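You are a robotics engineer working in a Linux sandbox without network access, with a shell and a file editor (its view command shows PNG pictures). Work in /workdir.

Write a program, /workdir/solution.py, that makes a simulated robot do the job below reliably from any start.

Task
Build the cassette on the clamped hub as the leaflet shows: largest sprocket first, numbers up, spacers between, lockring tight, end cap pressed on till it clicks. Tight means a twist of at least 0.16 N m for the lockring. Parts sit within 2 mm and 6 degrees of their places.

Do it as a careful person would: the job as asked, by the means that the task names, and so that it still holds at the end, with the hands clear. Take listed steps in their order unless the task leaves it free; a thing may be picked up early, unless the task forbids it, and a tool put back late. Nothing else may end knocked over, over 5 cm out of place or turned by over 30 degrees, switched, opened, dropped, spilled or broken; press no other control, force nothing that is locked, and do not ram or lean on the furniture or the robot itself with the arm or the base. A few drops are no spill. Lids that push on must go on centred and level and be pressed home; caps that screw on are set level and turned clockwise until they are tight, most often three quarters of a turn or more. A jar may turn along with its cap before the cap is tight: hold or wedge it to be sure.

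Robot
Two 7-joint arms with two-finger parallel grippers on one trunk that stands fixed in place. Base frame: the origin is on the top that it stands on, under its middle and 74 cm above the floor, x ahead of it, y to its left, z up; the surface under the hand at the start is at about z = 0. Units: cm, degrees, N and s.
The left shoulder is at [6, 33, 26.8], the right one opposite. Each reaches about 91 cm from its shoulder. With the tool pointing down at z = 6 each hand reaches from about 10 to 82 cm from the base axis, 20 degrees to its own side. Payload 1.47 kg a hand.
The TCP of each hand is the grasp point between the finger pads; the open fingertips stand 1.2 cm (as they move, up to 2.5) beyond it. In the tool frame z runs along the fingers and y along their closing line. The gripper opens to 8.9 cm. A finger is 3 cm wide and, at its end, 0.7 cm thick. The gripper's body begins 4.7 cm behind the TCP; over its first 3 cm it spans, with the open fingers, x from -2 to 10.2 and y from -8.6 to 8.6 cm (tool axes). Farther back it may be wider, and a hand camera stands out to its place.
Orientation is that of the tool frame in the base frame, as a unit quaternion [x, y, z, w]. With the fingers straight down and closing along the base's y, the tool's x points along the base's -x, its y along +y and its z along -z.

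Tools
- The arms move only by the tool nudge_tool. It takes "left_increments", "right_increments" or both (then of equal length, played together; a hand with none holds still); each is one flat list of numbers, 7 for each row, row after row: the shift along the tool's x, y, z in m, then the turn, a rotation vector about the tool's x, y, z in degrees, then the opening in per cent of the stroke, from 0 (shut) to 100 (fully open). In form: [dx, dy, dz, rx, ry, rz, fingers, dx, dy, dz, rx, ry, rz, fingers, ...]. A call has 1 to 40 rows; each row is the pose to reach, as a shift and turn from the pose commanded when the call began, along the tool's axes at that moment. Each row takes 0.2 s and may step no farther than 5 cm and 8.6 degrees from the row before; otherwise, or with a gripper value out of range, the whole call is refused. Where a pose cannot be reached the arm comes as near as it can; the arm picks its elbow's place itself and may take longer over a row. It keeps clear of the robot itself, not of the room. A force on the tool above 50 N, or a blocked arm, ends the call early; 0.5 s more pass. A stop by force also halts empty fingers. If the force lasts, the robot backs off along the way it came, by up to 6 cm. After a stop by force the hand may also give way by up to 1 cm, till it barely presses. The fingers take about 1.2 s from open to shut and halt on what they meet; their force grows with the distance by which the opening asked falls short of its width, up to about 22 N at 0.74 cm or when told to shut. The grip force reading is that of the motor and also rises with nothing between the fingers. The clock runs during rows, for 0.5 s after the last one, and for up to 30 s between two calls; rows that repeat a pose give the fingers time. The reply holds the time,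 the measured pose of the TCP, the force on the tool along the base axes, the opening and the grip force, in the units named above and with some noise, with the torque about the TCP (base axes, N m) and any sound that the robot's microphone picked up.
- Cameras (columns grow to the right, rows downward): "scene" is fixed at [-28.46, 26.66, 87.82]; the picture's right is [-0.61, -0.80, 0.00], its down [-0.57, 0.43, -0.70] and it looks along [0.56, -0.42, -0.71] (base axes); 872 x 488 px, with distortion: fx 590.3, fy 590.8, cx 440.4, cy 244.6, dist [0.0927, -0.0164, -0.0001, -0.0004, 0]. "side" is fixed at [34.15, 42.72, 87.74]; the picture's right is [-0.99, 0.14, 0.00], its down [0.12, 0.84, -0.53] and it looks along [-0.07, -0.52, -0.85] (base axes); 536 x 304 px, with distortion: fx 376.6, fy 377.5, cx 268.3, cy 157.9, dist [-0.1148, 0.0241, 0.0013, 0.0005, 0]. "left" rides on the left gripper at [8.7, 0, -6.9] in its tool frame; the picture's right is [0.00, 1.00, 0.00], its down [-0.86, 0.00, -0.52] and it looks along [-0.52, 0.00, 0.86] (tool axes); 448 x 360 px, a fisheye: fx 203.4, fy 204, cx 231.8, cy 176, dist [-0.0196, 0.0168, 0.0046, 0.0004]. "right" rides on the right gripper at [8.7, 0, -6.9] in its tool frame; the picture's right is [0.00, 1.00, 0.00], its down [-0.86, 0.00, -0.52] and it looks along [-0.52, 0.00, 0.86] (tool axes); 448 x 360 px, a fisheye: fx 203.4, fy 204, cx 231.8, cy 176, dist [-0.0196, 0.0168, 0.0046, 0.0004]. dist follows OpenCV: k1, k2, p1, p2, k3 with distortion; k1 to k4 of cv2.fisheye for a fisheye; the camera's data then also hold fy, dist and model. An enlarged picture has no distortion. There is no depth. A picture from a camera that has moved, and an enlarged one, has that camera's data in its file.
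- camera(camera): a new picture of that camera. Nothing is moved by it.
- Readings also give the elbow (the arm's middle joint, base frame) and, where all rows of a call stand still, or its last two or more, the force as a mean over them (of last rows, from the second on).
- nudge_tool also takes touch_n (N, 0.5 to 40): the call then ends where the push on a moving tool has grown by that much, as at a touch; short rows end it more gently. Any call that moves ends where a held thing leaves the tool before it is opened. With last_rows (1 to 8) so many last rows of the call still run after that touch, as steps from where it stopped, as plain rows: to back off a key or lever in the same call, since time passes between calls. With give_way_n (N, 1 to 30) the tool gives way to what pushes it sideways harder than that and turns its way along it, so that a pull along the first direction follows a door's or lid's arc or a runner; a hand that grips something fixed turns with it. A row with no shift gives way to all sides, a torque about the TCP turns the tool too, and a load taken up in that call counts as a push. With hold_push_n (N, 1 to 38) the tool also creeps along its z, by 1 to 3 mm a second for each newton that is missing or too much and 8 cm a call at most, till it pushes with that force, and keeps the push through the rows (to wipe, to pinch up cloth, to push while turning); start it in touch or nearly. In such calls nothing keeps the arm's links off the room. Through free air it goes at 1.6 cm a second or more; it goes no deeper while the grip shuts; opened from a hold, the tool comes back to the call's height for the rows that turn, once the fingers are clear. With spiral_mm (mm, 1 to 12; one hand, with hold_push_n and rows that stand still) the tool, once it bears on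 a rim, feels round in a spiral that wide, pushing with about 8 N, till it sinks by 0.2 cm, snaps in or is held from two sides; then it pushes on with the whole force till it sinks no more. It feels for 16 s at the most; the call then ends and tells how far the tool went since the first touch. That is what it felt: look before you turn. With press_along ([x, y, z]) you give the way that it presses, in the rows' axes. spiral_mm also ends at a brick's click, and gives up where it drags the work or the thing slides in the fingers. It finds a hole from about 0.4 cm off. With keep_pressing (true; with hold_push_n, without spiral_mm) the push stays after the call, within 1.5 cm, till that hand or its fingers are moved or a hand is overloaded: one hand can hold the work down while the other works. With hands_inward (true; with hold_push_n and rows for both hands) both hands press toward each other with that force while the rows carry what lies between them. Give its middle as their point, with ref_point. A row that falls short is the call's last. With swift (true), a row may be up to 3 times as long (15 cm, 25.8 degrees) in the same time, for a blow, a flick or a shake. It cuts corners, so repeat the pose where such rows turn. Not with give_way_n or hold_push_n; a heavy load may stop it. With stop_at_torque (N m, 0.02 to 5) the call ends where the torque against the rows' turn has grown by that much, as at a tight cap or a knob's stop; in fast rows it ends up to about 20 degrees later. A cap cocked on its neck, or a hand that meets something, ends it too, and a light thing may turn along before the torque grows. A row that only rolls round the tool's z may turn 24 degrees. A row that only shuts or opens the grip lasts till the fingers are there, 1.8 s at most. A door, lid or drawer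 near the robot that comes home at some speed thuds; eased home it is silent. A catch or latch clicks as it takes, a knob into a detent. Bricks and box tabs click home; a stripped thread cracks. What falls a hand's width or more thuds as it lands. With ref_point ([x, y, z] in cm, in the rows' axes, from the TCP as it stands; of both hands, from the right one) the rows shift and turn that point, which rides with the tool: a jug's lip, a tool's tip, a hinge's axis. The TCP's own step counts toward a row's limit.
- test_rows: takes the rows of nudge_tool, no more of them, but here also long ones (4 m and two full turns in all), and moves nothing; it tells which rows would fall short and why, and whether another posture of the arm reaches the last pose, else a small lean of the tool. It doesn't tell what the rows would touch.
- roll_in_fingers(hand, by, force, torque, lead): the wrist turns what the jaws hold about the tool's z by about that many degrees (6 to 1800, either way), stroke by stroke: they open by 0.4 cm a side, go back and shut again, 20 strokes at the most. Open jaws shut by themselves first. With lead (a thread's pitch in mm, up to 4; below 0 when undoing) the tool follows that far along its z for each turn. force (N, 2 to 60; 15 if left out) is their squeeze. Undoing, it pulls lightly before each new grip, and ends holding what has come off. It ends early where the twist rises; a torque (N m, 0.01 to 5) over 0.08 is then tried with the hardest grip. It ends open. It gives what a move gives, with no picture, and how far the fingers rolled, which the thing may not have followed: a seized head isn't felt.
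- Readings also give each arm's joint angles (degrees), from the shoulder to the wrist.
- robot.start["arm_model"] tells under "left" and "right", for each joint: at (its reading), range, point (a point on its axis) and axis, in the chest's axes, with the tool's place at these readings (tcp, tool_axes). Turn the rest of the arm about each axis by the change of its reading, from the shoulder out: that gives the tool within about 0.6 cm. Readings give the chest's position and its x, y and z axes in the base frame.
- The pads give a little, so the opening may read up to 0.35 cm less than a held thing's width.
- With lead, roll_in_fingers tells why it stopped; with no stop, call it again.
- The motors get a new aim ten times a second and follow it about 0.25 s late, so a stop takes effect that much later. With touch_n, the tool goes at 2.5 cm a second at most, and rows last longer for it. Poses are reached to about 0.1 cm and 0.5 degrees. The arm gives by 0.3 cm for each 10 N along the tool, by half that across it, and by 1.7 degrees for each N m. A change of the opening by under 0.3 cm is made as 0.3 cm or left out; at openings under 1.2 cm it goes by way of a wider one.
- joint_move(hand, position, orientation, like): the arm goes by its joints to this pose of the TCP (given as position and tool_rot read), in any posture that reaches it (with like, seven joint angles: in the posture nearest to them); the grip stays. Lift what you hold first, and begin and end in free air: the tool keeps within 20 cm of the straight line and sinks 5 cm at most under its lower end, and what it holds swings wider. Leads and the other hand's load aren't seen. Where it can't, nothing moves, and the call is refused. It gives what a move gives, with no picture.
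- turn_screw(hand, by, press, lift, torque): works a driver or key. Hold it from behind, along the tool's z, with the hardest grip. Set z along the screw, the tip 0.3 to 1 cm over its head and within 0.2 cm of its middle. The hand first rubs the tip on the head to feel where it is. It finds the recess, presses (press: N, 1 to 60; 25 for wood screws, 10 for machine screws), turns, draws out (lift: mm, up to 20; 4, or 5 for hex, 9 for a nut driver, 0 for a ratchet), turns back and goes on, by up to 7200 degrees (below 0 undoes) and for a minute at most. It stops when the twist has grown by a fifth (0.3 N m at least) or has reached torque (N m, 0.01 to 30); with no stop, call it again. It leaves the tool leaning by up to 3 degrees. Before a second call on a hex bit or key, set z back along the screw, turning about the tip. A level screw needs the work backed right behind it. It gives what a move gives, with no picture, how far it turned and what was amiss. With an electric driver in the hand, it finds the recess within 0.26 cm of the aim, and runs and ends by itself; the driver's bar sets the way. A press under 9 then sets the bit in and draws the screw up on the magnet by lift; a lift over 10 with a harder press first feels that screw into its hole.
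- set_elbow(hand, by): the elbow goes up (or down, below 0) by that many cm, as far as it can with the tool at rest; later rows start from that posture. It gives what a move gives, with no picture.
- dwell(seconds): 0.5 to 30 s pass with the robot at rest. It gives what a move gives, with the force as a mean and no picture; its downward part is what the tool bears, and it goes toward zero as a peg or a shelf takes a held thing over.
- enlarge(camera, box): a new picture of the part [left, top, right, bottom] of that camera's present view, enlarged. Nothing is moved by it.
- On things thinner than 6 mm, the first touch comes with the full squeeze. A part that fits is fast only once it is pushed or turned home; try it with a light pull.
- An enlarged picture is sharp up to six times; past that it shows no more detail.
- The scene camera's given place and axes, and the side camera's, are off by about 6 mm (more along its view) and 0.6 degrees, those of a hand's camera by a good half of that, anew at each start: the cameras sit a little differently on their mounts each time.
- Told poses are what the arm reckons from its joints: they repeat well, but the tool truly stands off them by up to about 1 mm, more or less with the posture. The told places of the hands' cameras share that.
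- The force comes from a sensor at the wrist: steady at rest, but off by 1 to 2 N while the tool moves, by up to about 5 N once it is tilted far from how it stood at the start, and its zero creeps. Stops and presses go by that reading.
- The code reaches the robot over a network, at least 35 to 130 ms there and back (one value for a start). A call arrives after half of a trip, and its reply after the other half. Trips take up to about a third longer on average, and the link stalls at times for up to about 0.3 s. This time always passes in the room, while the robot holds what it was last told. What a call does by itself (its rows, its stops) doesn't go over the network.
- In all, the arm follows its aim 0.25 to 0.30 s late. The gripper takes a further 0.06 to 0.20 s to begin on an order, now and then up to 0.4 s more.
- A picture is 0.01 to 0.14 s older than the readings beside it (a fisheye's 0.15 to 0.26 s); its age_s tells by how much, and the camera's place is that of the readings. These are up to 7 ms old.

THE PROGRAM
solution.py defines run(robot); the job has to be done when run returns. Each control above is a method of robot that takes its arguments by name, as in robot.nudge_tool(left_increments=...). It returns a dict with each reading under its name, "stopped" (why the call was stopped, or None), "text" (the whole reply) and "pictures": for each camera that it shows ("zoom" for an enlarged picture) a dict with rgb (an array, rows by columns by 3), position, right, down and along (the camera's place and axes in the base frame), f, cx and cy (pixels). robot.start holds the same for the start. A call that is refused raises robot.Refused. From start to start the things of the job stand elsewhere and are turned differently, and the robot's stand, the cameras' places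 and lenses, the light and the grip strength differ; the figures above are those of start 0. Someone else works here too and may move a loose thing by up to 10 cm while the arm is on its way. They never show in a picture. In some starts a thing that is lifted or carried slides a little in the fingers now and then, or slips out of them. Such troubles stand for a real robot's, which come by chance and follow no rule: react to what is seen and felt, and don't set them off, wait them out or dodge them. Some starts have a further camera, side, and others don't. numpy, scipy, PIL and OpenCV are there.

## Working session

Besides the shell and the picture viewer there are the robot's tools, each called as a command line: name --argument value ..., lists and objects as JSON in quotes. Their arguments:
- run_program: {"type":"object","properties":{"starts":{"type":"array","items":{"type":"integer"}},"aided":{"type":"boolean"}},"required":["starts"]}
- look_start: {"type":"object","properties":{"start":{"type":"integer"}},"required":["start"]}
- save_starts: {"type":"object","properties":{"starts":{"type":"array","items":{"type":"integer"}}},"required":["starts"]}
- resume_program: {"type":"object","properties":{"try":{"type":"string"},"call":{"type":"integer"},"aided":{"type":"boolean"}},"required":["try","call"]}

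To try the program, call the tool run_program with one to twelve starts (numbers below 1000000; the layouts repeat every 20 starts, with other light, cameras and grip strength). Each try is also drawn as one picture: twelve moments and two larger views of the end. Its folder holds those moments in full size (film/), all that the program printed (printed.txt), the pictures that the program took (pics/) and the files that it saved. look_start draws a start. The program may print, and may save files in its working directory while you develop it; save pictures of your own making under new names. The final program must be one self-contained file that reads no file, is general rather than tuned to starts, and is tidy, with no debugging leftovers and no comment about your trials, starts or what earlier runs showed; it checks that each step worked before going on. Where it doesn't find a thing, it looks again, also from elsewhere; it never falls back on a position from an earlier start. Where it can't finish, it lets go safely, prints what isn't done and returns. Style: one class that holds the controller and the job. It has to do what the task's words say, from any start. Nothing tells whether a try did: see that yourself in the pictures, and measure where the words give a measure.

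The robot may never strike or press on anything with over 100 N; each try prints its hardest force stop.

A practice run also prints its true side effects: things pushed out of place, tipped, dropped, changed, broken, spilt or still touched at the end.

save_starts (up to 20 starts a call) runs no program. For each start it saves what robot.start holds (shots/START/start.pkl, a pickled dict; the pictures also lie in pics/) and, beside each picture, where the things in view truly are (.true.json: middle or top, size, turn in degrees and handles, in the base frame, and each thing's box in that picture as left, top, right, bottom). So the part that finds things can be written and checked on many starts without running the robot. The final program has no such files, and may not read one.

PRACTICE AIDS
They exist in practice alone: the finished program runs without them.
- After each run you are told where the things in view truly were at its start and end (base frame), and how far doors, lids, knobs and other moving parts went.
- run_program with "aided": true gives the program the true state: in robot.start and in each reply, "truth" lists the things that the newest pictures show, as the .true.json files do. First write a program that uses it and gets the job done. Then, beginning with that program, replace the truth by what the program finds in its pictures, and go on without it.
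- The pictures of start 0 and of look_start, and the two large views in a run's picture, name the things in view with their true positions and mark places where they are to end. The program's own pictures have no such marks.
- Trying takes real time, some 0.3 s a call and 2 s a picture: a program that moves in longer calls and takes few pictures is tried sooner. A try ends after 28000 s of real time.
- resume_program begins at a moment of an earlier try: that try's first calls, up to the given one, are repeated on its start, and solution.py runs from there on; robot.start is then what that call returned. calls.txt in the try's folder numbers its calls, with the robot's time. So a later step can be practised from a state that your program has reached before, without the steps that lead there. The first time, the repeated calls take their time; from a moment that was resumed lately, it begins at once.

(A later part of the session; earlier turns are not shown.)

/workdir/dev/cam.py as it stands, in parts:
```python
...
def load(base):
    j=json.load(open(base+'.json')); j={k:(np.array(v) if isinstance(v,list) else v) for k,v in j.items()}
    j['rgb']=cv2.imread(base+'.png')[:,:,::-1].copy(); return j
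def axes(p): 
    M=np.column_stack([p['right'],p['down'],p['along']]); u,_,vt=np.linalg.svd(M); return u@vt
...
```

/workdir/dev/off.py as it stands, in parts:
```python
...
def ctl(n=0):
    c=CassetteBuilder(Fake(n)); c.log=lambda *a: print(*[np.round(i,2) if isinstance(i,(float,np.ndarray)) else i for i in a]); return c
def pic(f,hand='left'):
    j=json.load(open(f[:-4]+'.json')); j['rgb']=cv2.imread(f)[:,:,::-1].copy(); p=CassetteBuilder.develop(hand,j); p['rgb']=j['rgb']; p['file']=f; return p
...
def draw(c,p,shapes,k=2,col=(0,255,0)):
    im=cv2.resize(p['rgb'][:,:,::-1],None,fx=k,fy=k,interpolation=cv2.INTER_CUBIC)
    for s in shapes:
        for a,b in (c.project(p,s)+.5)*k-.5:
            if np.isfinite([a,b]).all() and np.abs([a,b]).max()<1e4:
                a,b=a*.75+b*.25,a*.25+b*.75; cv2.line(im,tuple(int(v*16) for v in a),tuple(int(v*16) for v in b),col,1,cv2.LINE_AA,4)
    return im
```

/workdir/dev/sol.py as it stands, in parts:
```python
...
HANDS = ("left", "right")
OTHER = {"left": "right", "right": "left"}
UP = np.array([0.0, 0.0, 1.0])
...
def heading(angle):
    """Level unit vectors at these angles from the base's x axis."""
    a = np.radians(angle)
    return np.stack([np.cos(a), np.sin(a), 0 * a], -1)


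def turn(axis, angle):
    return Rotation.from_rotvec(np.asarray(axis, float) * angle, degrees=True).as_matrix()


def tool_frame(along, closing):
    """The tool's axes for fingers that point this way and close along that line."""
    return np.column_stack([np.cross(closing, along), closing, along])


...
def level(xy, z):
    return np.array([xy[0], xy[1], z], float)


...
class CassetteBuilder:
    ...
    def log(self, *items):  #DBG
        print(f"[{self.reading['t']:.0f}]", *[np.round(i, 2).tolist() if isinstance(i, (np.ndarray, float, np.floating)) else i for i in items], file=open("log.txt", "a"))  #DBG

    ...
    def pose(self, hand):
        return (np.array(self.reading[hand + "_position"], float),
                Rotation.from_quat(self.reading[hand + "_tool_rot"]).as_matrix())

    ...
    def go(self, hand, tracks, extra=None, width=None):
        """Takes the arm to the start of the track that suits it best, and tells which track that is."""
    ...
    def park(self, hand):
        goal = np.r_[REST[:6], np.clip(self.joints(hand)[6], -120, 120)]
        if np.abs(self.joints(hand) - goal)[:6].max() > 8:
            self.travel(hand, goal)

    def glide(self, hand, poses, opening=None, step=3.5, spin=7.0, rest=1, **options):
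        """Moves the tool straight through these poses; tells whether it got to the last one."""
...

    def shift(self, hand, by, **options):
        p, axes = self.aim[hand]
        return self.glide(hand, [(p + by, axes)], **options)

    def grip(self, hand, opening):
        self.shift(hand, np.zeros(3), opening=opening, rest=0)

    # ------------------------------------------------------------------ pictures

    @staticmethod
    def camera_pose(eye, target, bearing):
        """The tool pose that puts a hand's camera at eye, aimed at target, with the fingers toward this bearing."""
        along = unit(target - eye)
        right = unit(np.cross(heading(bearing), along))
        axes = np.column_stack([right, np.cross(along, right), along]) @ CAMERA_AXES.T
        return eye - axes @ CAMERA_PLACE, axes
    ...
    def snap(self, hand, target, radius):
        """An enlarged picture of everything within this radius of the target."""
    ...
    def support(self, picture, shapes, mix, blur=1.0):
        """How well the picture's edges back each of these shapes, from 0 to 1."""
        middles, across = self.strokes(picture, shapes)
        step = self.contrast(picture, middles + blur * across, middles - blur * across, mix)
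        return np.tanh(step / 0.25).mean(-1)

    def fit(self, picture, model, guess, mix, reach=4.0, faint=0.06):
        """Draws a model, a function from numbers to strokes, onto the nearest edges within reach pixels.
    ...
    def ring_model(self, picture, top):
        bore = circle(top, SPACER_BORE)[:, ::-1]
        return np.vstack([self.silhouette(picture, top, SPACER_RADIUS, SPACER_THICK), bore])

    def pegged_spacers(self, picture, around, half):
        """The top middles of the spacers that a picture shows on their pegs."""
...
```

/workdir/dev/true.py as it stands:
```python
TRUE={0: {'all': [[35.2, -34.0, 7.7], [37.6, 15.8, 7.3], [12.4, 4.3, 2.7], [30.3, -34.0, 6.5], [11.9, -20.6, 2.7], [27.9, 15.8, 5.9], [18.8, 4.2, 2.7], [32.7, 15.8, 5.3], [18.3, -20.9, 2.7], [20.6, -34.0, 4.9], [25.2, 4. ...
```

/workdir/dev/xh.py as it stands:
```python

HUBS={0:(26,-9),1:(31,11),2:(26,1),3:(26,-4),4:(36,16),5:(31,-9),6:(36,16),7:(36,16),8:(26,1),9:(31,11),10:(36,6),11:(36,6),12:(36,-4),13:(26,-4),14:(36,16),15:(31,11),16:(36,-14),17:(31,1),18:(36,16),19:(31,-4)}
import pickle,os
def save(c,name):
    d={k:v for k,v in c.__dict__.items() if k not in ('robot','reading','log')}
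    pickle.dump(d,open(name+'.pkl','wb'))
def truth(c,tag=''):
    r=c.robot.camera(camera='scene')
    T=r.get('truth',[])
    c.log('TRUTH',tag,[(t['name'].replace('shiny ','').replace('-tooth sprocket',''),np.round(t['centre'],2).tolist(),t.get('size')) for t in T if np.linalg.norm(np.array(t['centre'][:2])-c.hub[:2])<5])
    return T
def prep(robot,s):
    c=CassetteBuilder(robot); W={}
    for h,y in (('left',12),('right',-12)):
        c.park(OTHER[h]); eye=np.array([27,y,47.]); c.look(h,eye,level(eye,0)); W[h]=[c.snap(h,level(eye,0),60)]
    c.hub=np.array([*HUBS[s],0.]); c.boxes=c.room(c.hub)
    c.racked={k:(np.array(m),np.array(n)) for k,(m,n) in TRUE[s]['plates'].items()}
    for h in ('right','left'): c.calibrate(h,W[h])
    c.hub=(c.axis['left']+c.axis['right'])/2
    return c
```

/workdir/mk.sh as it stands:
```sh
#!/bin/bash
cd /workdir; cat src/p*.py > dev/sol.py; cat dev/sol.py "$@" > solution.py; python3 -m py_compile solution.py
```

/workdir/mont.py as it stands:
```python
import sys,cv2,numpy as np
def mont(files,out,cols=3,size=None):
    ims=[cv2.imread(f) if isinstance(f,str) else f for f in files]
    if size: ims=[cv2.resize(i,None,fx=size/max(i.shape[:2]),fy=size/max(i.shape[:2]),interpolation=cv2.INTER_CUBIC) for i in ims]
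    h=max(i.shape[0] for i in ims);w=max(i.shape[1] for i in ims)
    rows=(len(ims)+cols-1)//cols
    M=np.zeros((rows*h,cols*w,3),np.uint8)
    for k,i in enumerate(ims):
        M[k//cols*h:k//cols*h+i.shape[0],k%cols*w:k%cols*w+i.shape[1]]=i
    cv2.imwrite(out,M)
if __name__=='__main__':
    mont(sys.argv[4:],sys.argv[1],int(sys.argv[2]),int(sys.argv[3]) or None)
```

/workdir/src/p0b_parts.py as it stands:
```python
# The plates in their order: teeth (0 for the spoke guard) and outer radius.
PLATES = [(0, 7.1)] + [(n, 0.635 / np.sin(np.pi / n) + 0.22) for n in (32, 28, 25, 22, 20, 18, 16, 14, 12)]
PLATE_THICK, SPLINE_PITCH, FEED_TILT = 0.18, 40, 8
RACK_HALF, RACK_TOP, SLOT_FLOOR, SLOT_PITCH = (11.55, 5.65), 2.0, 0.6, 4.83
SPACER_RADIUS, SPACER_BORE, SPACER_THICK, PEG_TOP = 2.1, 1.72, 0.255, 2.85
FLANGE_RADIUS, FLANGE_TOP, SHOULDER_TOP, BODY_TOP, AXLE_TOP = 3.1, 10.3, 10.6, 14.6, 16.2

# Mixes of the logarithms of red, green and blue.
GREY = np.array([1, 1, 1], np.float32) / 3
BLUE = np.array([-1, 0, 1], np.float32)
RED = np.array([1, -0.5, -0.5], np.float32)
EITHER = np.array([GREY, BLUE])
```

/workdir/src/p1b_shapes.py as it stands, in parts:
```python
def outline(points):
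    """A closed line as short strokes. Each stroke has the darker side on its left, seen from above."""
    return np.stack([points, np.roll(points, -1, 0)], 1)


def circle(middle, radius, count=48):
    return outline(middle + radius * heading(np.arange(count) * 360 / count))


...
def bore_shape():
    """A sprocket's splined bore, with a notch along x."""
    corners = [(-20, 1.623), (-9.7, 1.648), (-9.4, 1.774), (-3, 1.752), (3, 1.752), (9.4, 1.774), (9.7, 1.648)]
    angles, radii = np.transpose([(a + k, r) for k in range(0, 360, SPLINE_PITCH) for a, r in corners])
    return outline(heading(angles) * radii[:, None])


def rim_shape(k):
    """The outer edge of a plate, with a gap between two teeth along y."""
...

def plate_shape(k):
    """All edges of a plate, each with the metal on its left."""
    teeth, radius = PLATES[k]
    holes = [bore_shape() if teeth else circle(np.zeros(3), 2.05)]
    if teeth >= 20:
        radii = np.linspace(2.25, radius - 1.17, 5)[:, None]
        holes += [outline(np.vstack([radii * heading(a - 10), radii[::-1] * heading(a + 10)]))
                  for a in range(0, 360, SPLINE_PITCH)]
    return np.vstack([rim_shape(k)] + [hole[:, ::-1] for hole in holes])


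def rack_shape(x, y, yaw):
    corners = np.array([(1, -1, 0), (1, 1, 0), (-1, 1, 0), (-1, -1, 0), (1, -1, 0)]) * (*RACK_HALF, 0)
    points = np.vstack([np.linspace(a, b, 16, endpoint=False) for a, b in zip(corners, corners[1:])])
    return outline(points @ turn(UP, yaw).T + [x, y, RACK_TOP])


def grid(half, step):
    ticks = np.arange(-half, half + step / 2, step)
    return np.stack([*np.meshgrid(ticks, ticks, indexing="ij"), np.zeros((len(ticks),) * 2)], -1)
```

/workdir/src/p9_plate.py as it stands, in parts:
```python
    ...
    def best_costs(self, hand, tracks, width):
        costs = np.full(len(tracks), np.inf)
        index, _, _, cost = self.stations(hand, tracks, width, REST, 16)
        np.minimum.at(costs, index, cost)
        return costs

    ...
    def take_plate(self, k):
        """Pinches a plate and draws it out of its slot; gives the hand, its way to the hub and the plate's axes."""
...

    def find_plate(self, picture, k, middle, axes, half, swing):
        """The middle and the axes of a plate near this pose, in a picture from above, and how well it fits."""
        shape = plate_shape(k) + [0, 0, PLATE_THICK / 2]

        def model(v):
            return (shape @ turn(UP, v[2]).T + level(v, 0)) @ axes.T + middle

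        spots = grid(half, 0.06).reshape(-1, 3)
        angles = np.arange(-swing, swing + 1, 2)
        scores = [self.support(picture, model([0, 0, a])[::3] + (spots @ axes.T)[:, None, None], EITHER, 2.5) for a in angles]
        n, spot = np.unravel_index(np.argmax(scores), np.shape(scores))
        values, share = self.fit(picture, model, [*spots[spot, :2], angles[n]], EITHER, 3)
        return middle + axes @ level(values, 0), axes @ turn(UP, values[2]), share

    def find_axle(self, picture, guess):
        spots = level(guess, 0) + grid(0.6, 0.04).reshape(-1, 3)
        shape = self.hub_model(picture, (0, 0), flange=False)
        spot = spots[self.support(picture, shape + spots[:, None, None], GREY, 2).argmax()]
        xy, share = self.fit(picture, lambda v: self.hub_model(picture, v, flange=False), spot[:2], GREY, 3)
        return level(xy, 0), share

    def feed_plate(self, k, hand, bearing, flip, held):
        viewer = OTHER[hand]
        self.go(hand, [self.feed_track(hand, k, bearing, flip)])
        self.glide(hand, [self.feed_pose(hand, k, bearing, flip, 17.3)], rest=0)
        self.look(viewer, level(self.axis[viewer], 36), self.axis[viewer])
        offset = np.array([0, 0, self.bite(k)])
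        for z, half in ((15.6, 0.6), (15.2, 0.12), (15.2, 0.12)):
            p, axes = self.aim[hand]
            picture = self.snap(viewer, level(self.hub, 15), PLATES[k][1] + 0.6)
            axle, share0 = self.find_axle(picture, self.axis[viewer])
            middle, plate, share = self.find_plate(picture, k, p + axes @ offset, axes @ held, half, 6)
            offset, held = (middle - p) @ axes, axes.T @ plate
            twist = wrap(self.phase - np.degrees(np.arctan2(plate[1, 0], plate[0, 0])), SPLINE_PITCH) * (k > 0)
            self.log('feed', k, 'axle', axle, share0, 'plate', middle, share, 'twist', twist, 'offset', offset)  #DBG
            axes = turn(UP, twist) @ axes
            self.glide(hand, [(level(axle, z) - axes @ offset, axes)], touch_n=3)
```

View /workdir/v/a.png

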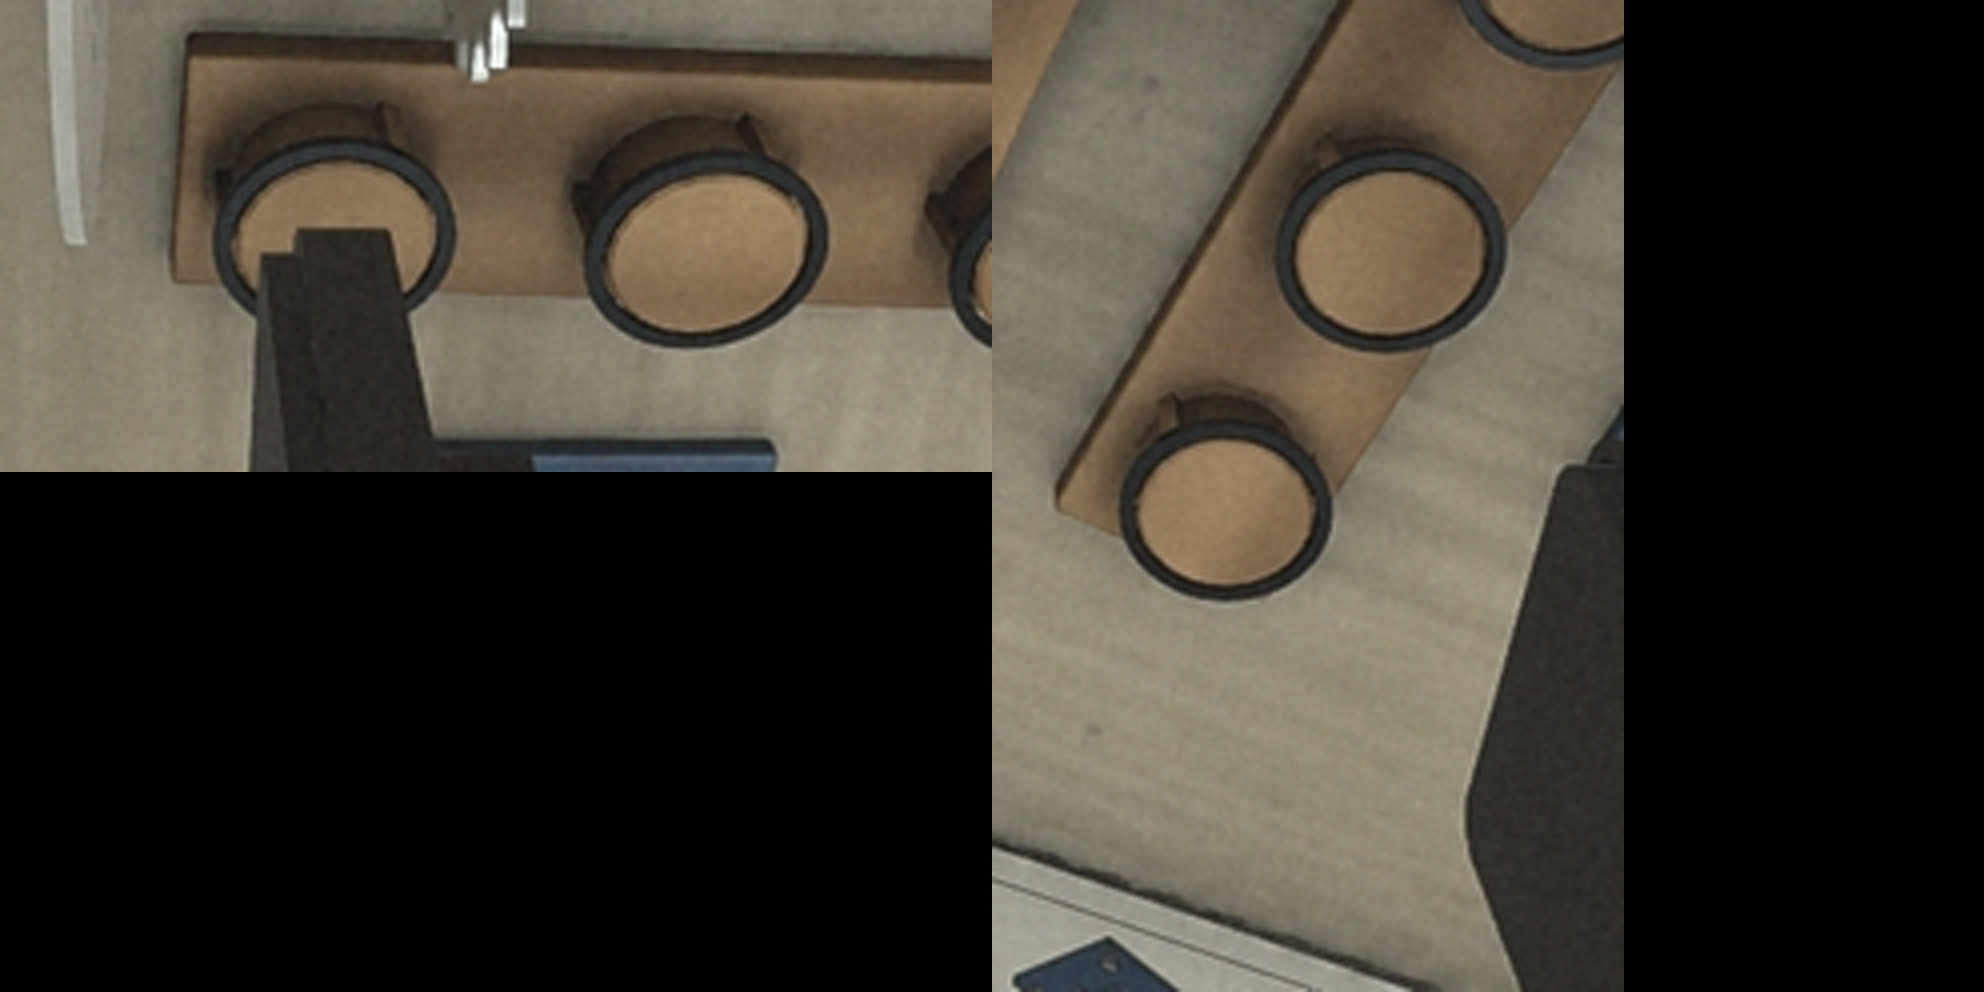

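```bash
cd /workdir; python3 - <<'E'
s=open('src/p1b_shapes.py').read()
a=s.index("def plate_shape"); b=s.index("def rack_shape")
s=s[:a]+'''def polygon(corners, pieces):
    return outline(np.vstack([np.linspace(a, b, pieces, endpoint=False) for a, b in outline(np.asarray(corners))]))


def plate_shape(k):
    """All edges of a plate, each with the metal on its left."""
    teeth, radius = PLATES[k]
    if teeth:
        radii = np.array([2.31, radius - 1.2, radius - 1.17, radius - 1.2, 2.31])[:, None]
        holes = [bore_shape()] + [polygon(radii * heading(a + np.array([-9.6, -9.6, 0, 9.6, 9.6])), 3)
                                  for a in range(0, 360, SPLINE_PITCH) if teeth >= 20]
    else:
        holes = [circle(np.zeros(3), 2.04)] + [circle(4.7 * heading(a), 0.45, 12) for a in range(0, 360, 30)]
    return np.vstack([rim_shape(k)] + [hole[:, ::-1] for hole in holes])


'''+s[b:]
s=s.replace('''    corners = np.array([(1, -1, 0), (1, 1, 0), (-1, 1, 0), (-1, -1, 0), (1, -1, 0)]) * (*RACK_HALF, 0)
    points = np.vstack([np.linspace(a, b, 16, endpoint=False) for a, b in zip(corners, corners[1:])])
    return outline(points @ turn(UP, yaw).T + [x, y, RACK_TOP])''','''    corners = np.array([(1, -1, 0), (1, 1, 0), (-1, 1, 0), (-1, -1, 0)]) * (*RACK_HALF, 0)
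    return polygon(corners, 16) @ turn(UP, yaw).T + [x, y, RACK_TOP]''')
open('src/p1b_shapes.py','w').write(s)
s=open('src/p0b_parts.py').read()
s=s.replace("3.1, 10.3, 10.6, 14.6, 16.2","3.1, 10.3, 10.8, 14.6, 16.2")
open('src/p0b_parts.py','w').write(s)
s=open('src/p9_plate.py').read()
a=s.index("    def find_plate"); b=s.index("    def find_axle")
s=s[:a]+'''    def find_plate(self, picture, k, middle, axes, half, swing):
        """The middle and the axes of a plate near this pose, in a picture from above, and how well it fits."""
        shape = plate_shape(k) + [0, 0, PLATE_THICK / 2]

        def model(v):
            return (shape @ turn(v[3:], 5).T + v[:3]) @ axes.T + middle

        spots = grid(half, 0.06).reshape(-1, 3)
        twists = np.arange(-swing, swing + 1, 2) / 5
        scores = [self.support(picture, model(np.r_[np.zeros(5), twist])[::3] + (spots @ axes.T)[:, None, None],
                               EITHER, 2.5) for twist in twists]
        n, spot = np.unravel_index(np.argmax(scores), np.shape(scores))
        values = np.r_[spots[spot], 0, 0, twists[n]]
        for reach in (8, 4):
            values, share = self.fit(picture, model, values, EITHER, reach)
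        return middle + axes @ values[:3], axes @ turn(values[3:], 5), share

    @staticmethod
    def seat(k):
        """The height of a plate's middle on the hub."""
        return SHOULDER_TOP + (k - 1) * (PLATE_THICK + SPACER_THICK) + PLATE_THICK / 2 if k else FLANGE_TOP + 0.12

'''+s[b:]
s=s.replace("for z, half in ((15.6, 0.6), (15.2, 0.12), (15.2, 0.12)):","for z, half in ((15.6, 0.8), (15.3, 0.12), (15.3, 0.12)):")
s=s.replace("'offset', offset)  #DBG","'offset', offset, 'n', np.degrees(plate[:2, 2]))  #DBG")
s+="        return offset, held\n"
open('src/p9_plate.py','w').write(s)
E
cat > src/pa_ring.py <<'E'

    # ------------------------------------------------------------------ rings

    @staticmethod
    def upright(bearing):
        """The tool's axes with the fingers straight down and the camera toward this bearing."""
        return tool_frame(-UP, np.cross(heading(bearing), UP))

    def hub_tracks(self, hand, heights):
        return [[(level(self.axis[hand], z), self.upright(b)) for z in heights] for b in range(0, 360, 20)]
E
cat > dev/x3.py <<'E'
def spacer(c,k,SP):
    best=[]
    for h in HANDS:
        T=[[(level(s,z),c.upright(b)) for z in (11,8,4.9)] for s in SP for b in range(0,360,30)]
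        co=c.best_costs(h,T,5.6); i=int(co.argmin()); best.append((co[i]+c.best_costs(h,c.hub_tracks(h,(22,17,13.3)),5).min(),h,i//12))
    c.log('spacer opts',best)
    _,h,i=min(best); s=SP.pop(i); c.park(OTHER[h]); c.grip(h,5.8)
    T=[[(level(s,z),c.upright(b)) for z in (11,8,4.9)] for b in range(0,360,30)]
    t=T[c.go(h,T)]; c.glide(h,t[1:2]); p=c.snap(h,level(s,2.85),3.2); f=c.pegged_spacers(p,s,1.5); c.log('spacer',s,f)
    R=t[0][1]; c.glide(h,[(level(f[0],6),R),(level(f[0],2.5+2.38),R)],touch_n=4); c.grip(h,3.6); c.shift(h,UP*4,step=1)
    def ring(): p,R=c.aim[h]; return p+R[:,2]*(2.38-.35)
    p=c.snap(h,ring(),3); v,sh=c.fit(p,lambda v:c.ring_model(p,v),ring(),GREY,10); off=(v-c.aim[h][0])@R; c.log('in hand',off,sh)
    c.load[h]=np.array([[0,0,2.2,2.3]])
    T=c.hub_tracks(h,(22,17,13.3)); t=T[c.go(h,T)]; R=t[0][1]
    c.glide(h,[(level(c.axis[h],17.0)-R@off,R)]); c.snap(h,level(c.hub,15.3),3.5)
    c.glide(h,[(level(c.axis[h],15.4)-R@off,R)],touch_n=3); c.snap(h,level(c.hub,15),3.5); truth(c,'sp hover')
    seat=c.seat(k)+.09
    c.glide(h,[(level(c.aim[h][0],seat+2.38-.5),R)],touch_n=4,step=.4); c.log('tips',c.pose(h)[0][2]-2.38,'expect',seat)
    c.grip(h,5.0); c.load[h]=np.zeros((0,4)); c.glide(h,[(level(c.aim[h][0],19),R)]); c.snap(h,level(c.hub,13),5); truth(c,'sp done'); c.shift(h,UP*3)
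def plate(c,k):
    hand,*a=c.take_plate(k); off,held=c.feed_plate(k,hand,*a); v=OTHER[hand]
    truth(c,'hover'); p,R=c.aim[hand]
    c.glide(hand,[(level(p,13.5-(R@off)[2]),R)],step=.3,touch_n=3); truth(c,'low'); c.snap(v,level(c.hub,14),PLATES[k][1]+.6)
    c.grip(hand,0.7)
    c.shift(hand,-5*c.aim[hand][1][:,2],step=1); truth(c,'away'); p=c.snap(v,level(c.hub,c.seat(k)),PLATES[k][1]+.6)
    A=R@held; A=turn(UP,np.degrees(np.arctan2(A[1,0],A[0,0])))
    m,A,sh=c.find_plate(p,k,level(c.axis[v],c.seat(k)),A,.3,6); c.log('seated?',m,c.seat(k),np.degrees(A[:2,2]),np.degrees(np.arctan2(A[1,0],A[0,0])),sh)
    c.load[hand]=np.zeros((0,4)); c.stacked+=1; c.shift(hand,UP*5); c.park(v)
def run(robot):
    c=prep(robot,0); SP=[np.array(s) for s in TRUE[0]['sp']]; c.log(SP)
    if len(SP)<8: SP.append(np.array([31.1,-21.5,2.7]))
    for k in range(10):
        plate(c,k); c.SP=SP; save(c,f'plate{k}'); c.log('SAVED plate',k)
        if 0<k<9: spacer(c,k,SP); save(c,f'spacer{k}'); c.log('SAVED spacer',k)
E
./mk.sh dev/true.py dev/xh.py dev/x3.py
```

```text
(no output)
```

run_program --starts '[0]' --aided true

```text
start 0: the program crashed; ended at 111 s after 91 calls; force stops 0; side effects: none; picture: runs/016_start0/film.png
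truly, at the start (base frame, cm): spoke guard middle [35.2, -34.0, 7.7], turned -90.0 degrees; shiny thirty-two-tooth sprocket middle [37.6, 15.8, 7.3], turned -90.0 degrees; sprocket spacer middle [12.4, 4.3, 2.7], turned -90.0 degrees; shiny twenty-eight-tooth sprocket middle [30.3, -34.0, 6.5], turned -90.0 degrees; sprocket spacer middle [11.9, -20.6, 2.7], turned -93.0 degrees; shiny twenty-five-tooth sprocket middle [27.9, 15.8, 5.9], turned -90.0 degrees; sprocket spacer middle [18.8, 4.2, 2.7], turned -90.0 degrees; shiny twenty-two-tooth sprocket middle [32.7, 15.8, 5.3], turned -90.0 degrees; sprocket spacer middle [18.3, -20.9, 2.7], turned -93.0 degrees; shiny twenty-tooth sprocket middle [20.6, -34.0, 4.9], turned -90.0 degrees; sprocket spacer middle [25.2, 4.2, 2.7], turned -90.0 degrees; shiny eighteen-tooth sprocket middle [23.1, 15.7, 4.5], turned -90.0 degrees; sprocket spacer middle [24.7, -21.2, 2.7], turned -93.0 degrees; shiny sixteen-tooth sprocket middle [25.4, -34.0, 4.1], turned -90.0 degrees; sprocket spacer middle [31.6, 4.2, 2.7], turned -90.0 degrees; shiny fourteen-tooth sprocket middle [18.2, 15.7, 3.7], turned -90.0 degrees
truly, at the end (base frame, cm): spoke guard middle [25.8, -9.0, 10.4], turned -50.0 degrees; shiny thirty-two-tooth sprocket middle [25.8, -9.0, 14.2], turned -10.0 degrees; sprocket spacer middle [12.4, 4.3, 2.7], turned -90.0 degrees; shiny twenty-eight-tooth sprocket middle [30.3, -34.0, 6.5], turned -90.0 degrees; sprocket spacer middle [11.9, -20.6, 2.7], turned -93.0 degrees; shiny twenty-five-tooth sprocket middle [27.9, 15.8, 5.9], turned -90.0 degrees; sprocket spacer middle [18.8, 4.2, 2.7], turned -90.0 degrees; shiny twenty-two-tooth sprocket middle [32.7, 15.8, 5.3], turned -90.0 degrees; sprocket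 spacer middle [18.3, -20.9, 2.7], turned -93.0 degrees; shiny twenty-tooth sprocket middle [20.7, -34.0, 4.9], turned -90.0 degrees; sprocket spacer middle [25.2, 4.2, 2.7], turned -90.0 degrees; shiny eighteen-tooth sprocket middle [23.1, 15.7, 4.5], turned -90.0 degrees; sprocket spacer middle [24.7, -21.2, 2.7], turned -93.0 degrees; shiny sixteen-tooth sprocket middle [25.4, -34.0, 4.1], turned -90.0 degrees; sprocket spacer middle [31.6, 4.2, 2.7], turned -90.0 degrees; shiny fourteen-tooth sprocket middle [18.2, 15.7, 3.7], turned -90.0 degrees
Traceback (most recent call last):
  File "solution.py", line 805, in run
    if 0<k<9: spacer(c,k,SP); save(c,f'spacer{k}'); c.log('SAVED spacer',k)
              ~~~~~~^^^^^^^^
  File "solution.py", line 781, in spacer
    R=t[0][1]; c.glide(h,[(level(f[0],6),R),(level(f[0],2.5+2.38),R)],touch_n=4); c.grip(h,3.6); c.shift(h,UP*4,step=1)
                                 ~^^^
IndexError: list index out of range
```

```bash
cd /workdir; sed -n '/calib.*left/,$p' runs/016_start0/log.txt | cut -c1-200 | grep -v '] jm' | awk '!/glide/ || /touch|stop|sound|reach/'; python3 mont.py v/a.png 4 480 $(ls runs/016_start0/pics/*zoom.png | tail -8)
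```

```text
[31] calib left [-0.03, 0.11, -0.85, -0.08, 0.11, 0.05, 25.91, -8.95] -19.8
[31] [array([12.4,  4.3,  2.7]), array([ 11.9, -20.6,   2.7]), array([18.8,  4.2,  2.7]), array([ 18.3, -20.9,   2.7]), array([25.2,  4.2,  2.7]), array([ 24.7, -21.2,   2.7]), array([31.6,  4.2,  2.7
[31] holds 0 [(199, 'left', 40, -1, 80), (199, 'left', 40, 1, 80), (200, 'left', 20, -1, 100), (288, 'right', -10, -1, -90), (298, 'left', 10, -1, 90)]
[52] feed 0 axle [25.8, -8.97, 0.0] 1.0 plate [25.87, -8.94, 17.45] 0.9 twist 0.0 offset [0.04, -0.15, 7.81] n [-1.04, -8.01]
[54] feed 0 axle [25.79, -8.97, 0.0] 1.0 plate [25.76, -8.95, 15.56] 0.97 twist 0.0 offset [0.08, -0.1, 7.81] n [-1.01, -7.95]
[55] feed 0 axle [25.79, -8.97, 0.0] 0.99 plate [25.79, -8.96, 15.37] 0.97 twist 0.0 offset [0.08, -0.17, 7.79] n [-1.07, -8.0]
[56] TRUTH hover [('spoke guard', [25.8, -9.0, 15.1], [14.2, 14.2, 0.2])]
[59] TRUTH low [('spoke guard', [25.8, -9.0, 13.4], [14.2, 14.2, 0.2])]
[62] TRUTH away [('spoke guard', [25.8, -9.0, 10.4], [14.2, 14.2, 0.2])]
[62] seated? [25.76, -8.95, 10.54] 10.42 [0.16, -0.05] -139.76 0.93
[66] SAVED plate 0
[66] holds 1 [(113, 'left', 0, 1, 80), (113, 'left', 0, -1, 80), (119, 'right', 20, -1, -60), (119, 'right', 20, 1, -60), (120, 'right', -20, -1, -60)]
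[90] feed 1 axle [25.78, -8.99, 0.0] 0.99 plate [25.31, -8.95, 17.26] 0.83 twist 4.65 offset [-0.58, -0.02, 7.54] n [-1.42, -8.66]
[92] feed 1 axle [25.78, -8.99, 0.0] 1.0 plate [25.74, -8.99, 15.56] 0.86 twist -0.01 offset [-0.63, -0.06, 7.55] n [-0.41, -8.72]
[93] feed 1 axle [25.78, -8.99, 0.0] 1.0 plate [25.86, -9.06, 15.37] 0.86 twist 0.0 offset [-0.54, 0.02, 7.61] n [-0.45, -8.77]
[94] TRUTH hover [('spoke guard', [25.8, -9.0, 10.4], [14.2, 14.2, 0.2]), ('thirty-two', [25.8, -9.0, 15.2], [13.4, 13.4, 0.2])]
[96] glide left [27.02, -1.54, 14.54] err [0.04, -0.04, 1.1] 0.3 w 0.14 F [-1.3, -2.8, -1.8] stopped in row 5 (left hand): the force on the tool changed by as much []
[96] TRUTH low [('spoke guard', [25.8, -9.0, 10.4], [14.2, 14.2, 0.2]), ('thirty-two', [25.8, -9.0, 14.6], [13.4, 13.4, 0.2])]
[99] TRUTH away [('spoke guard', [25.8, -9.0, 10.4], [14.2, 14.2, 0.2]), ('thirty-two', [25.8, -9.0, 14.2], [13.4, 13.4, 0.2])]
[99] seated? [25.79, -9.03, 11.09] 10.89 [-3.75, -2.52] -99.71 0.17
[104] SAVED plate 1
[104] spacer opts [(np.float64(83.05918933848719), 'left', 2), (np.float64(83.06025852304776), 'right', 0)]
[111] spacer [18.8, 4.2, 2.7] []
```

View /workdir/v/a.png

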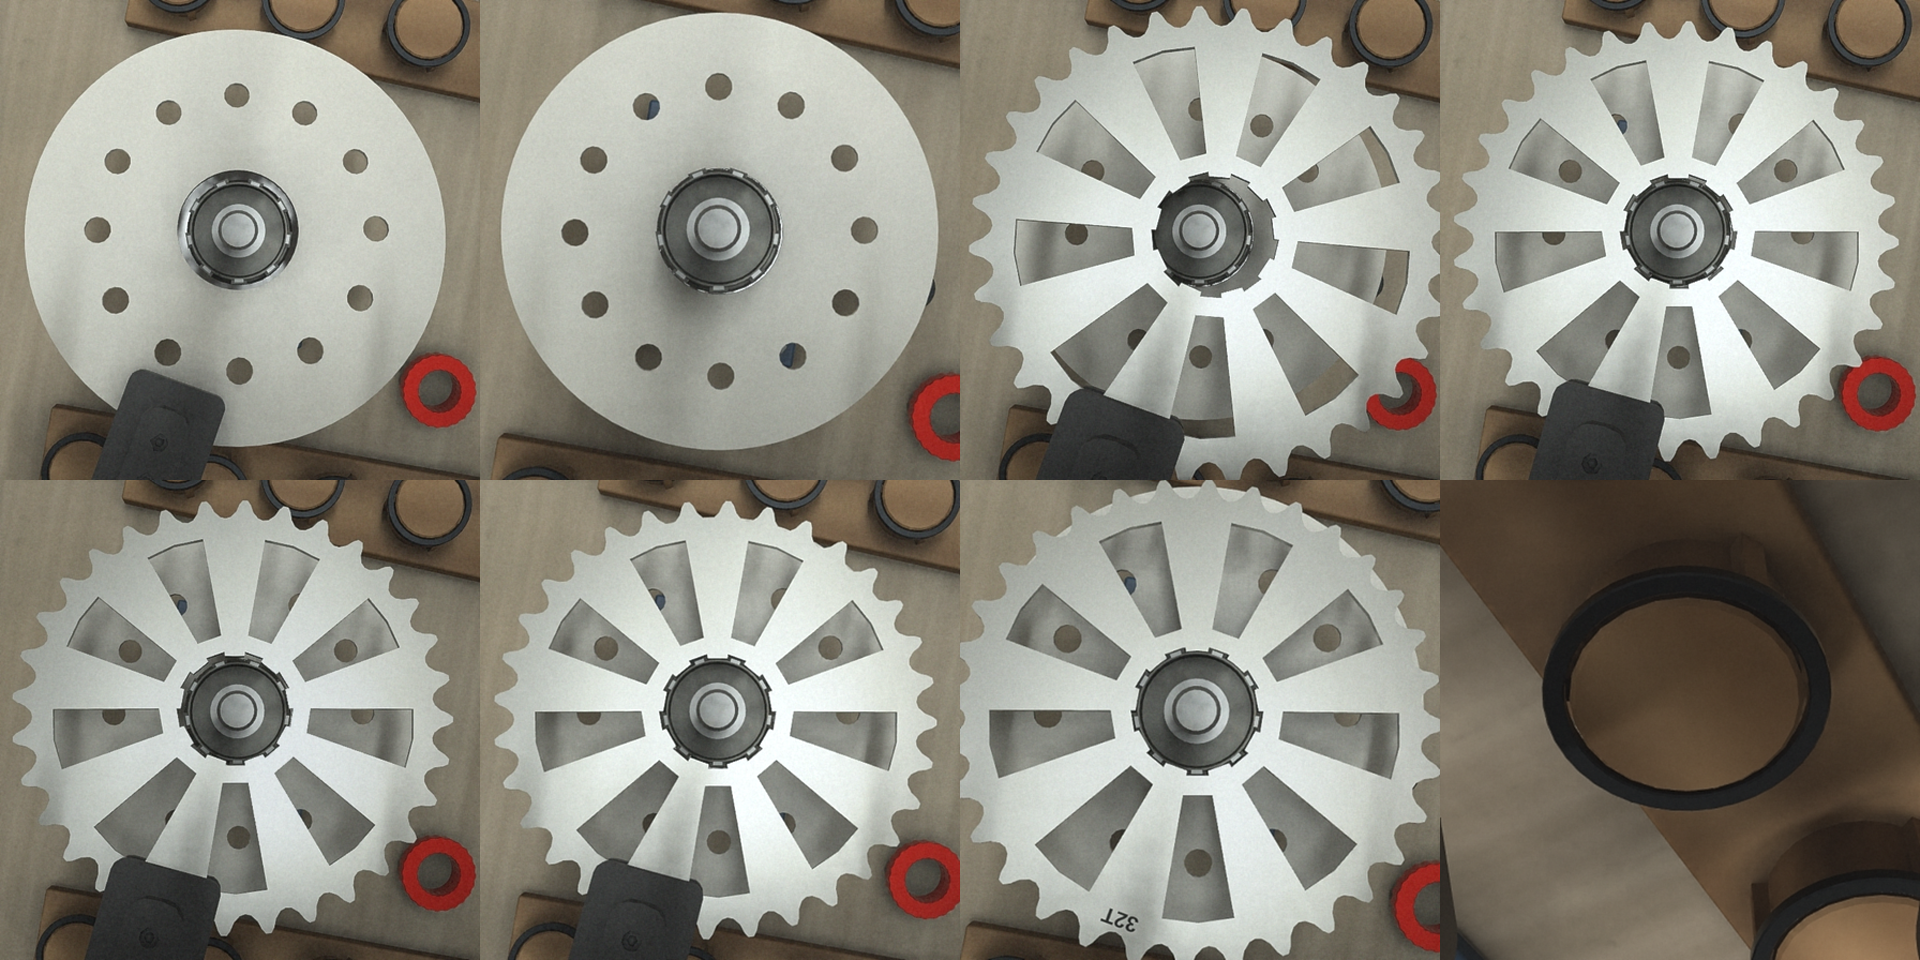

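```bash
cd /workdir; sed -n '/holds 1/,$p' runs/016_start0/log.txt | cut -c1-170 | grep -v '] jm' | head -24
cat > emb.sh <<'E'
#!/bin/bash
# emb.sh run name -> dev/state.py, prints the call number
python3 - "$@" <<'P'
import sys,pickle,base64
d,n=sys.argv[1:3]; b=open(f'runs/{d}/{n}.pkl','rb').read(); s=pickle.loads(b)
open('dev/state.py','w').write(f"\nimport base64,pickle\nSTATE={base64.b64encode(b)!r}\ndef restore(robot):\n    s=pickle.loads(base64.b64decode(STATE)); first=s.pop('first'); now=robot.start\n    class R:\n        def __getattr__(_,k): return first if k=='start' else getattr(robot,k)\n    c=CassetteBuilder(R()); c.__dict__.update(s); c.reading=now if 'left_position' in now else s['last']; return c\n")
L=[l.split() for l in open(f'runs/{d}/calls.txt')]
print([l for l in L if abs(float(l[1])-s['last']['t'])<.16])
P
E
chmod +x emb.sh
python3 - <<'E'
s=open('/workdir/dev/xh.py').read()
s=s.replace("    pickle.dump(d,","    d['last']={k:v for k,v in c.reading.items() if k not in ('pictures','truth')}; d['first']={**d['last'],'pictures':{h:{**c.robot.start['pictures'][h],'rgb':np.broadcast_to(np.uint8(0),(360,448,1))} for h in HANDS}}\n    pickle.dump(d,")
open('/workdir/dev/xh.py','w').write(s)
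import pickle,numpy as np
d=pickle.load(open('/workdir/runs/016_start0/plate1.pkl','rb')); st=pickle.load(open('/workdir/shots/0/start.pkl','rb'))
d['last']={k:v for k,v in st.items() if k not in ('pictures','truth')}; d['last']['t']=104; d['first']={**d['last'],'pictures':{h:{**st['pictures'][h],'rgb':np.zeros((360,448,0),np.uint8)} for h in ('left','right')}}
pickle.dump(d,open('/workdir/runs/016_start0/plate1.pkl','wb'))
E
sed -i "s/np.broadcast_to(np.uint8(0),(360,448,1))/np.zeros((360,448,0),np.uint8)/" dev/xh.py
./emb.sh 016_start0 plate1; tail -12 runs/016_start0/calls.txt; ls runs/016_start0/pics | tail -12
python3 - <<'E'
import cv2,glob
f=sorted(glob.glob('/workdir/runs/016_start0/pics/*scene.png'))
from mont import mont
mont([cv2.resize(cv2.imread(x)[230:340,330:480],None,fx=4,fy=4,interpolation=cv2.INTER_CUBIC) for x in f[-3:]],'/workdir/v/a.png',3)
E
```

```text
[66] holds 1 [(113, 'left', 0, 1, 80), (113, 'left', 0, -1, 80), (119, 'right', 20, -1, -60), (119, 'right', 20, 1, -60), (120, 'right', -20, -1, -60)]
[68] glide left [28.08, 3.51, 20.11] err [-0.01, -0.05, -0.04] 0.34 w 1.8 F [-1.2, -1.4, -1.1]  []
[74] glide left [37.6, 15.76, 21.74] err [-0.01, 0.01, -0.03] 0.2 w 1.8 F [-0.4, -0.2, 0.3]  []
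[76] glide left [37.6, 15.76, 17.74] err [0.0, 0.02, 0.03] 0.2 w 1.8 F [-1.0, -0.2, 0.1]  []
[78] glide left [37.6, 15.77, 14.74] err [0.01, -0.03, 0.02] 0.2 w 1.8 F [-0.5, -0.5, 0.6]  []
[79] glide left [37.6, 15.77, 14.74] err [-0.03, -0.02, 0.02] 0.19 w 0.22 F [-1.6, -0.5, 1.0]  []
[81] glide left [37.6, 15.77, 22.74] err [-0.01, -0.04, 0.03] 0.2 w 0.14 F [-0.9, -0.9, -1.0]  []
[85] glide left [27.19, -1.7, 21.03] err [0.01, 0.01, -0.04] 0.07 w 0.14 F [-0.9, -1.6, -2.2]  []
[86] glide left [27.19, -1.7, 18.33] err [0.03, 0.0, 0.06] 0.04 w 0.14 F [-0.8, -1.4, -1.7]  []
[90] glide right [25.1, -5.16, 25.59] err [0.03, 0.04, 0.06] 0.36 w 8.89 F [0.2, 0.6, -1.5]  []
[90] feed 1 axle [25.78, -8.99, 0.0] 0.99 plate [25.31, -8.95, 17.26] 0.83 twist 4.65 offset [-0.58, -0.02, 7.54] n [-1.42, -8.66]
[92] glide left [27.06, -1.61, 16.67] err [-0.04, 0.0, -0.03] 0.21 w 0.14 F [-1.1, -1.8, -1.7]  []
[92] feed 1 axle [25.78, -8.99, 0.0] 1.0 plate [25.74, -8.99, 15.56] 0.86 twist -0.01 offset [-0.63, -0.06, 7.55] n [-0.41, -8.72]
[93] glide left [27.11, -1.61, 16.41] err [0.03, -0.06, 0.03] 0.21 w 0.14 F [-1.1, -1.5, -1.5]  []
[93] feed 1 axle [25.78, -8.99, 0.0] 1.0 plate [25.86, -9.06, 15.37] 0.86 twist 0.0 offset [-0.54, 0.02, 7.61] n [-0.45, -8.77]
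[94] glide left [27.02, -1.54, 16.34] err [-0.01, -0.05, -0.06] 0.21 w 0.14 F [-1.1, -1.7, -1.8]  []
[94] TRUTH hover [('spoke guard', [25.8, -9.0, 10.4], [14.2, 14.2, 0.2]), ('thirty-two', [25.8, -9.0, 15.2], [13.4, 13.4, 0.2])]
[96] glide left [27.02, -1.54, 14.54] err [0.04, -0.04, 1.1] 0.3 w 0.14 F [-1.3, -2.8, -1.8] stopped in row 5 (left hand): the force on the tool changed by as much []
[96] TRUTH low [('spoke guard', [25.8, -9.0, 10.4], [14.2, 14.2, 0.2]), ('thirty-two', [25.8, -9.0, 14.6], [13.4, 13.4, 0.2])]
[98] glide left [27.06, -1.58, 15.64] err [-0.07, 0.06, 0.1] 0.09 w 0.76 F [-1.0, -1.8, -0.4]  []
[99] glide left [27.52, 3.35, 16.32] err [-0.09, 0.02, 0.08] 0.09 w 0.76 F [-1.5, -1.6, -0.6]  []
[99] TRUTH away [('spoke guard', [25.8, -9.0, 10.4], [14.2, 14.2, 0.2]), ('thirty-two', [25.8, -9.0, 14.2], [13.4, 13.4, 0.2])]
[99] seated? [25.79, -9.03, 11.09] 10.89 [-3.75, -2.52] -99.71 0.17
[101] glide left [27.52, 3.35, 21.32] err [-0.09, 0.02, 0.07] 0.09 w 0.76 F [-0.7, -1.0, -0.6]  []
[]
80 96.2 s enlarge
81 97.5 s nudge_tool
82 99.3 s nudge_tool
83 99.4 s camera
84 99.5 s enlarge
85 100.8 s nudge_tool
86 103.8 s joint_move
87 106.4 s nudge_tool
88 109.1 s joint_move
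89 110.0 s nudge_tool
90 111.0 s nudge_tool
91 111.1 s enlarge
091_scene.json
091_scene.png
093_scene.json
093_scene.png
094_zoom.json
094_zoom.png
097_scene.json
097_scene.png
098_zoom.json
098_zoom.png
106_zoom.json
106_zoom.png
```

View /workdir/v/a.png

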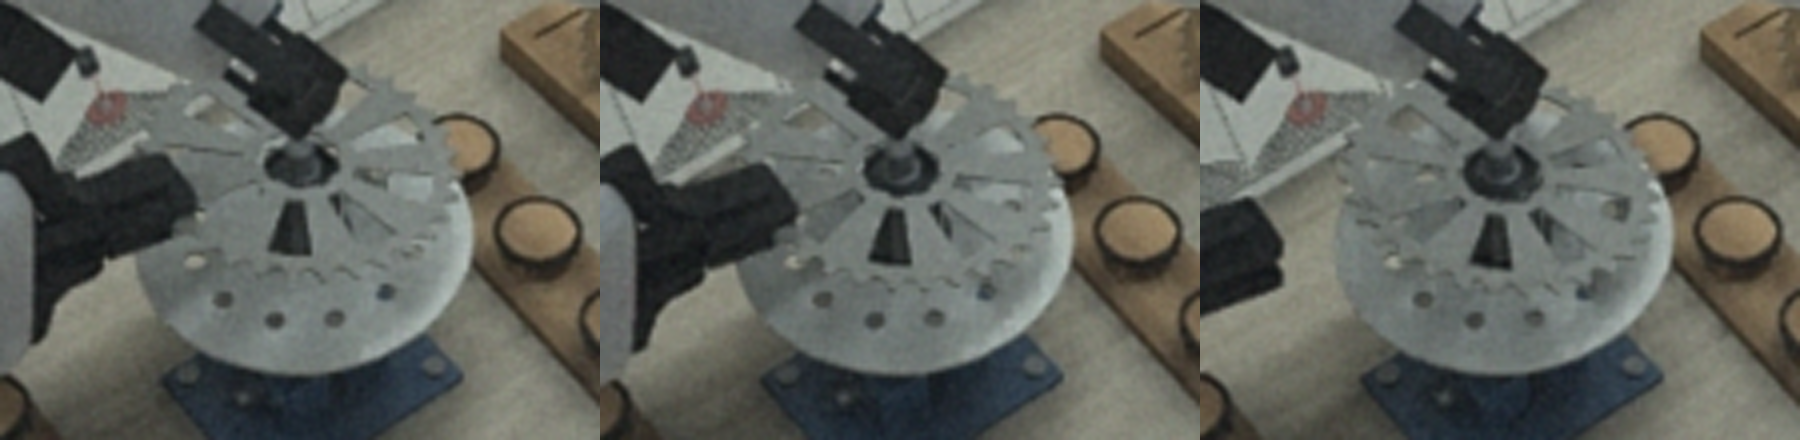

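```bash
cd /workdir; cat > dev/t12.py <<'E'
from off import *
c=ctl(0); c.__dict__.update(pickle.load(open('runs/016_start0/plate1.pkl','rb')))
p=pic('runs/016_start0/pics/098_zoom.png','right')
for z in (11,13,13.5,14,14.5,15):
    m,A,sh=c.find_plate(p,1,level(c.axis['right'],z),turn(UP,260),.3,6); print(z,m,np.degrees(A[:2,2]),np.degrees(np.arctan2(A[1,0],A[0,0])),sh)
p=pic('runs/016_start0/pics/106_zoom.png','left'); s=np.array([18.8,4.2,2.85])
spots=grid(1.2,.06).reshape(-1,3); sc=c.support(p,c.ring_model(p,s)+spots[:,None,None],GREY,3); g=s+spots[sc.argmax()]; print(sc.max(),g)
for faint in (.06,.03):
    v,sh=c.fit(p,lambda v:c.ring_model(p,level(v,2.85)),g[:2],GREY,8,faint); print(v,sh)
    v,sh=c.fit(p,lambda v:c.ring_model(p,v),g,GREY,8,faint); print(v,sh)
p['rgb']=np.clip(p['rgb']*2.5,0,255).astype(np.uint8)
mont([draw(c,p,[c.ring_model(p,v)],2)],'v/a.png',1)
E
python3 dev/t12.py
cat > dev/x4.py <<'E'
def run(robot):
    c=restore(robot); h='right'; k=1
    c.park('left'); c.grip(h,4.4)
    T=c.hub_tracks(h,(22,17.5,13.3)); t=T[c.go(h,T)]; R=t[0][1]
    c.glide(h,t[1:2]); c.snap(h,level(c.hub,14),5)
    for i in range(4):
        c.glide(h,[(level(c.axis[h],c.seat(k)+.09+2.36-.3),R)],touch_n=6,step=.4); c.log('tips',c.pose(h)[0][2]-2.36); truth(c); c.snap(h,level(c.hub,13),5)
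E
./mk.sh dev/true.py dev/xh.py dev/state.py dev/x4.py
```

```text
11 [25.83 -8.89 11.42] [ 0.63 -7.25] -100.62171142554979 0.15876777251184834
13 [25.77 -9.01 14.15] [ -1.03 -11.7 ] -100.13043000385034 0.8151658767772512
13.5 [25.77 -9.01 14.15] [ -1.03 -11.69] -100.13173117305199 0.8151658767772512
14 [25.77 -9.   14.15] [ -1.03 -11.69] -100.1295329196606 0.8127962085308057
14.5 [25.77 -9.   14.15] [ -1.04 -11.69] -100.12568730532499 0.8151658767772512
15 [25.77 -9.   14.15] [ -1.03 -11.69] -100.12843696121628 0.8151658767772512
0.8570549 [18.86  4.26  2.85]
[18.86  4.31] 0.3854166666666667
[18.96  4.23  2.7 ] 0.84375
[18.86  4.31] 0.3854166666666667
[18.96  4.23  2.7 ] 0.8333333333333334
```

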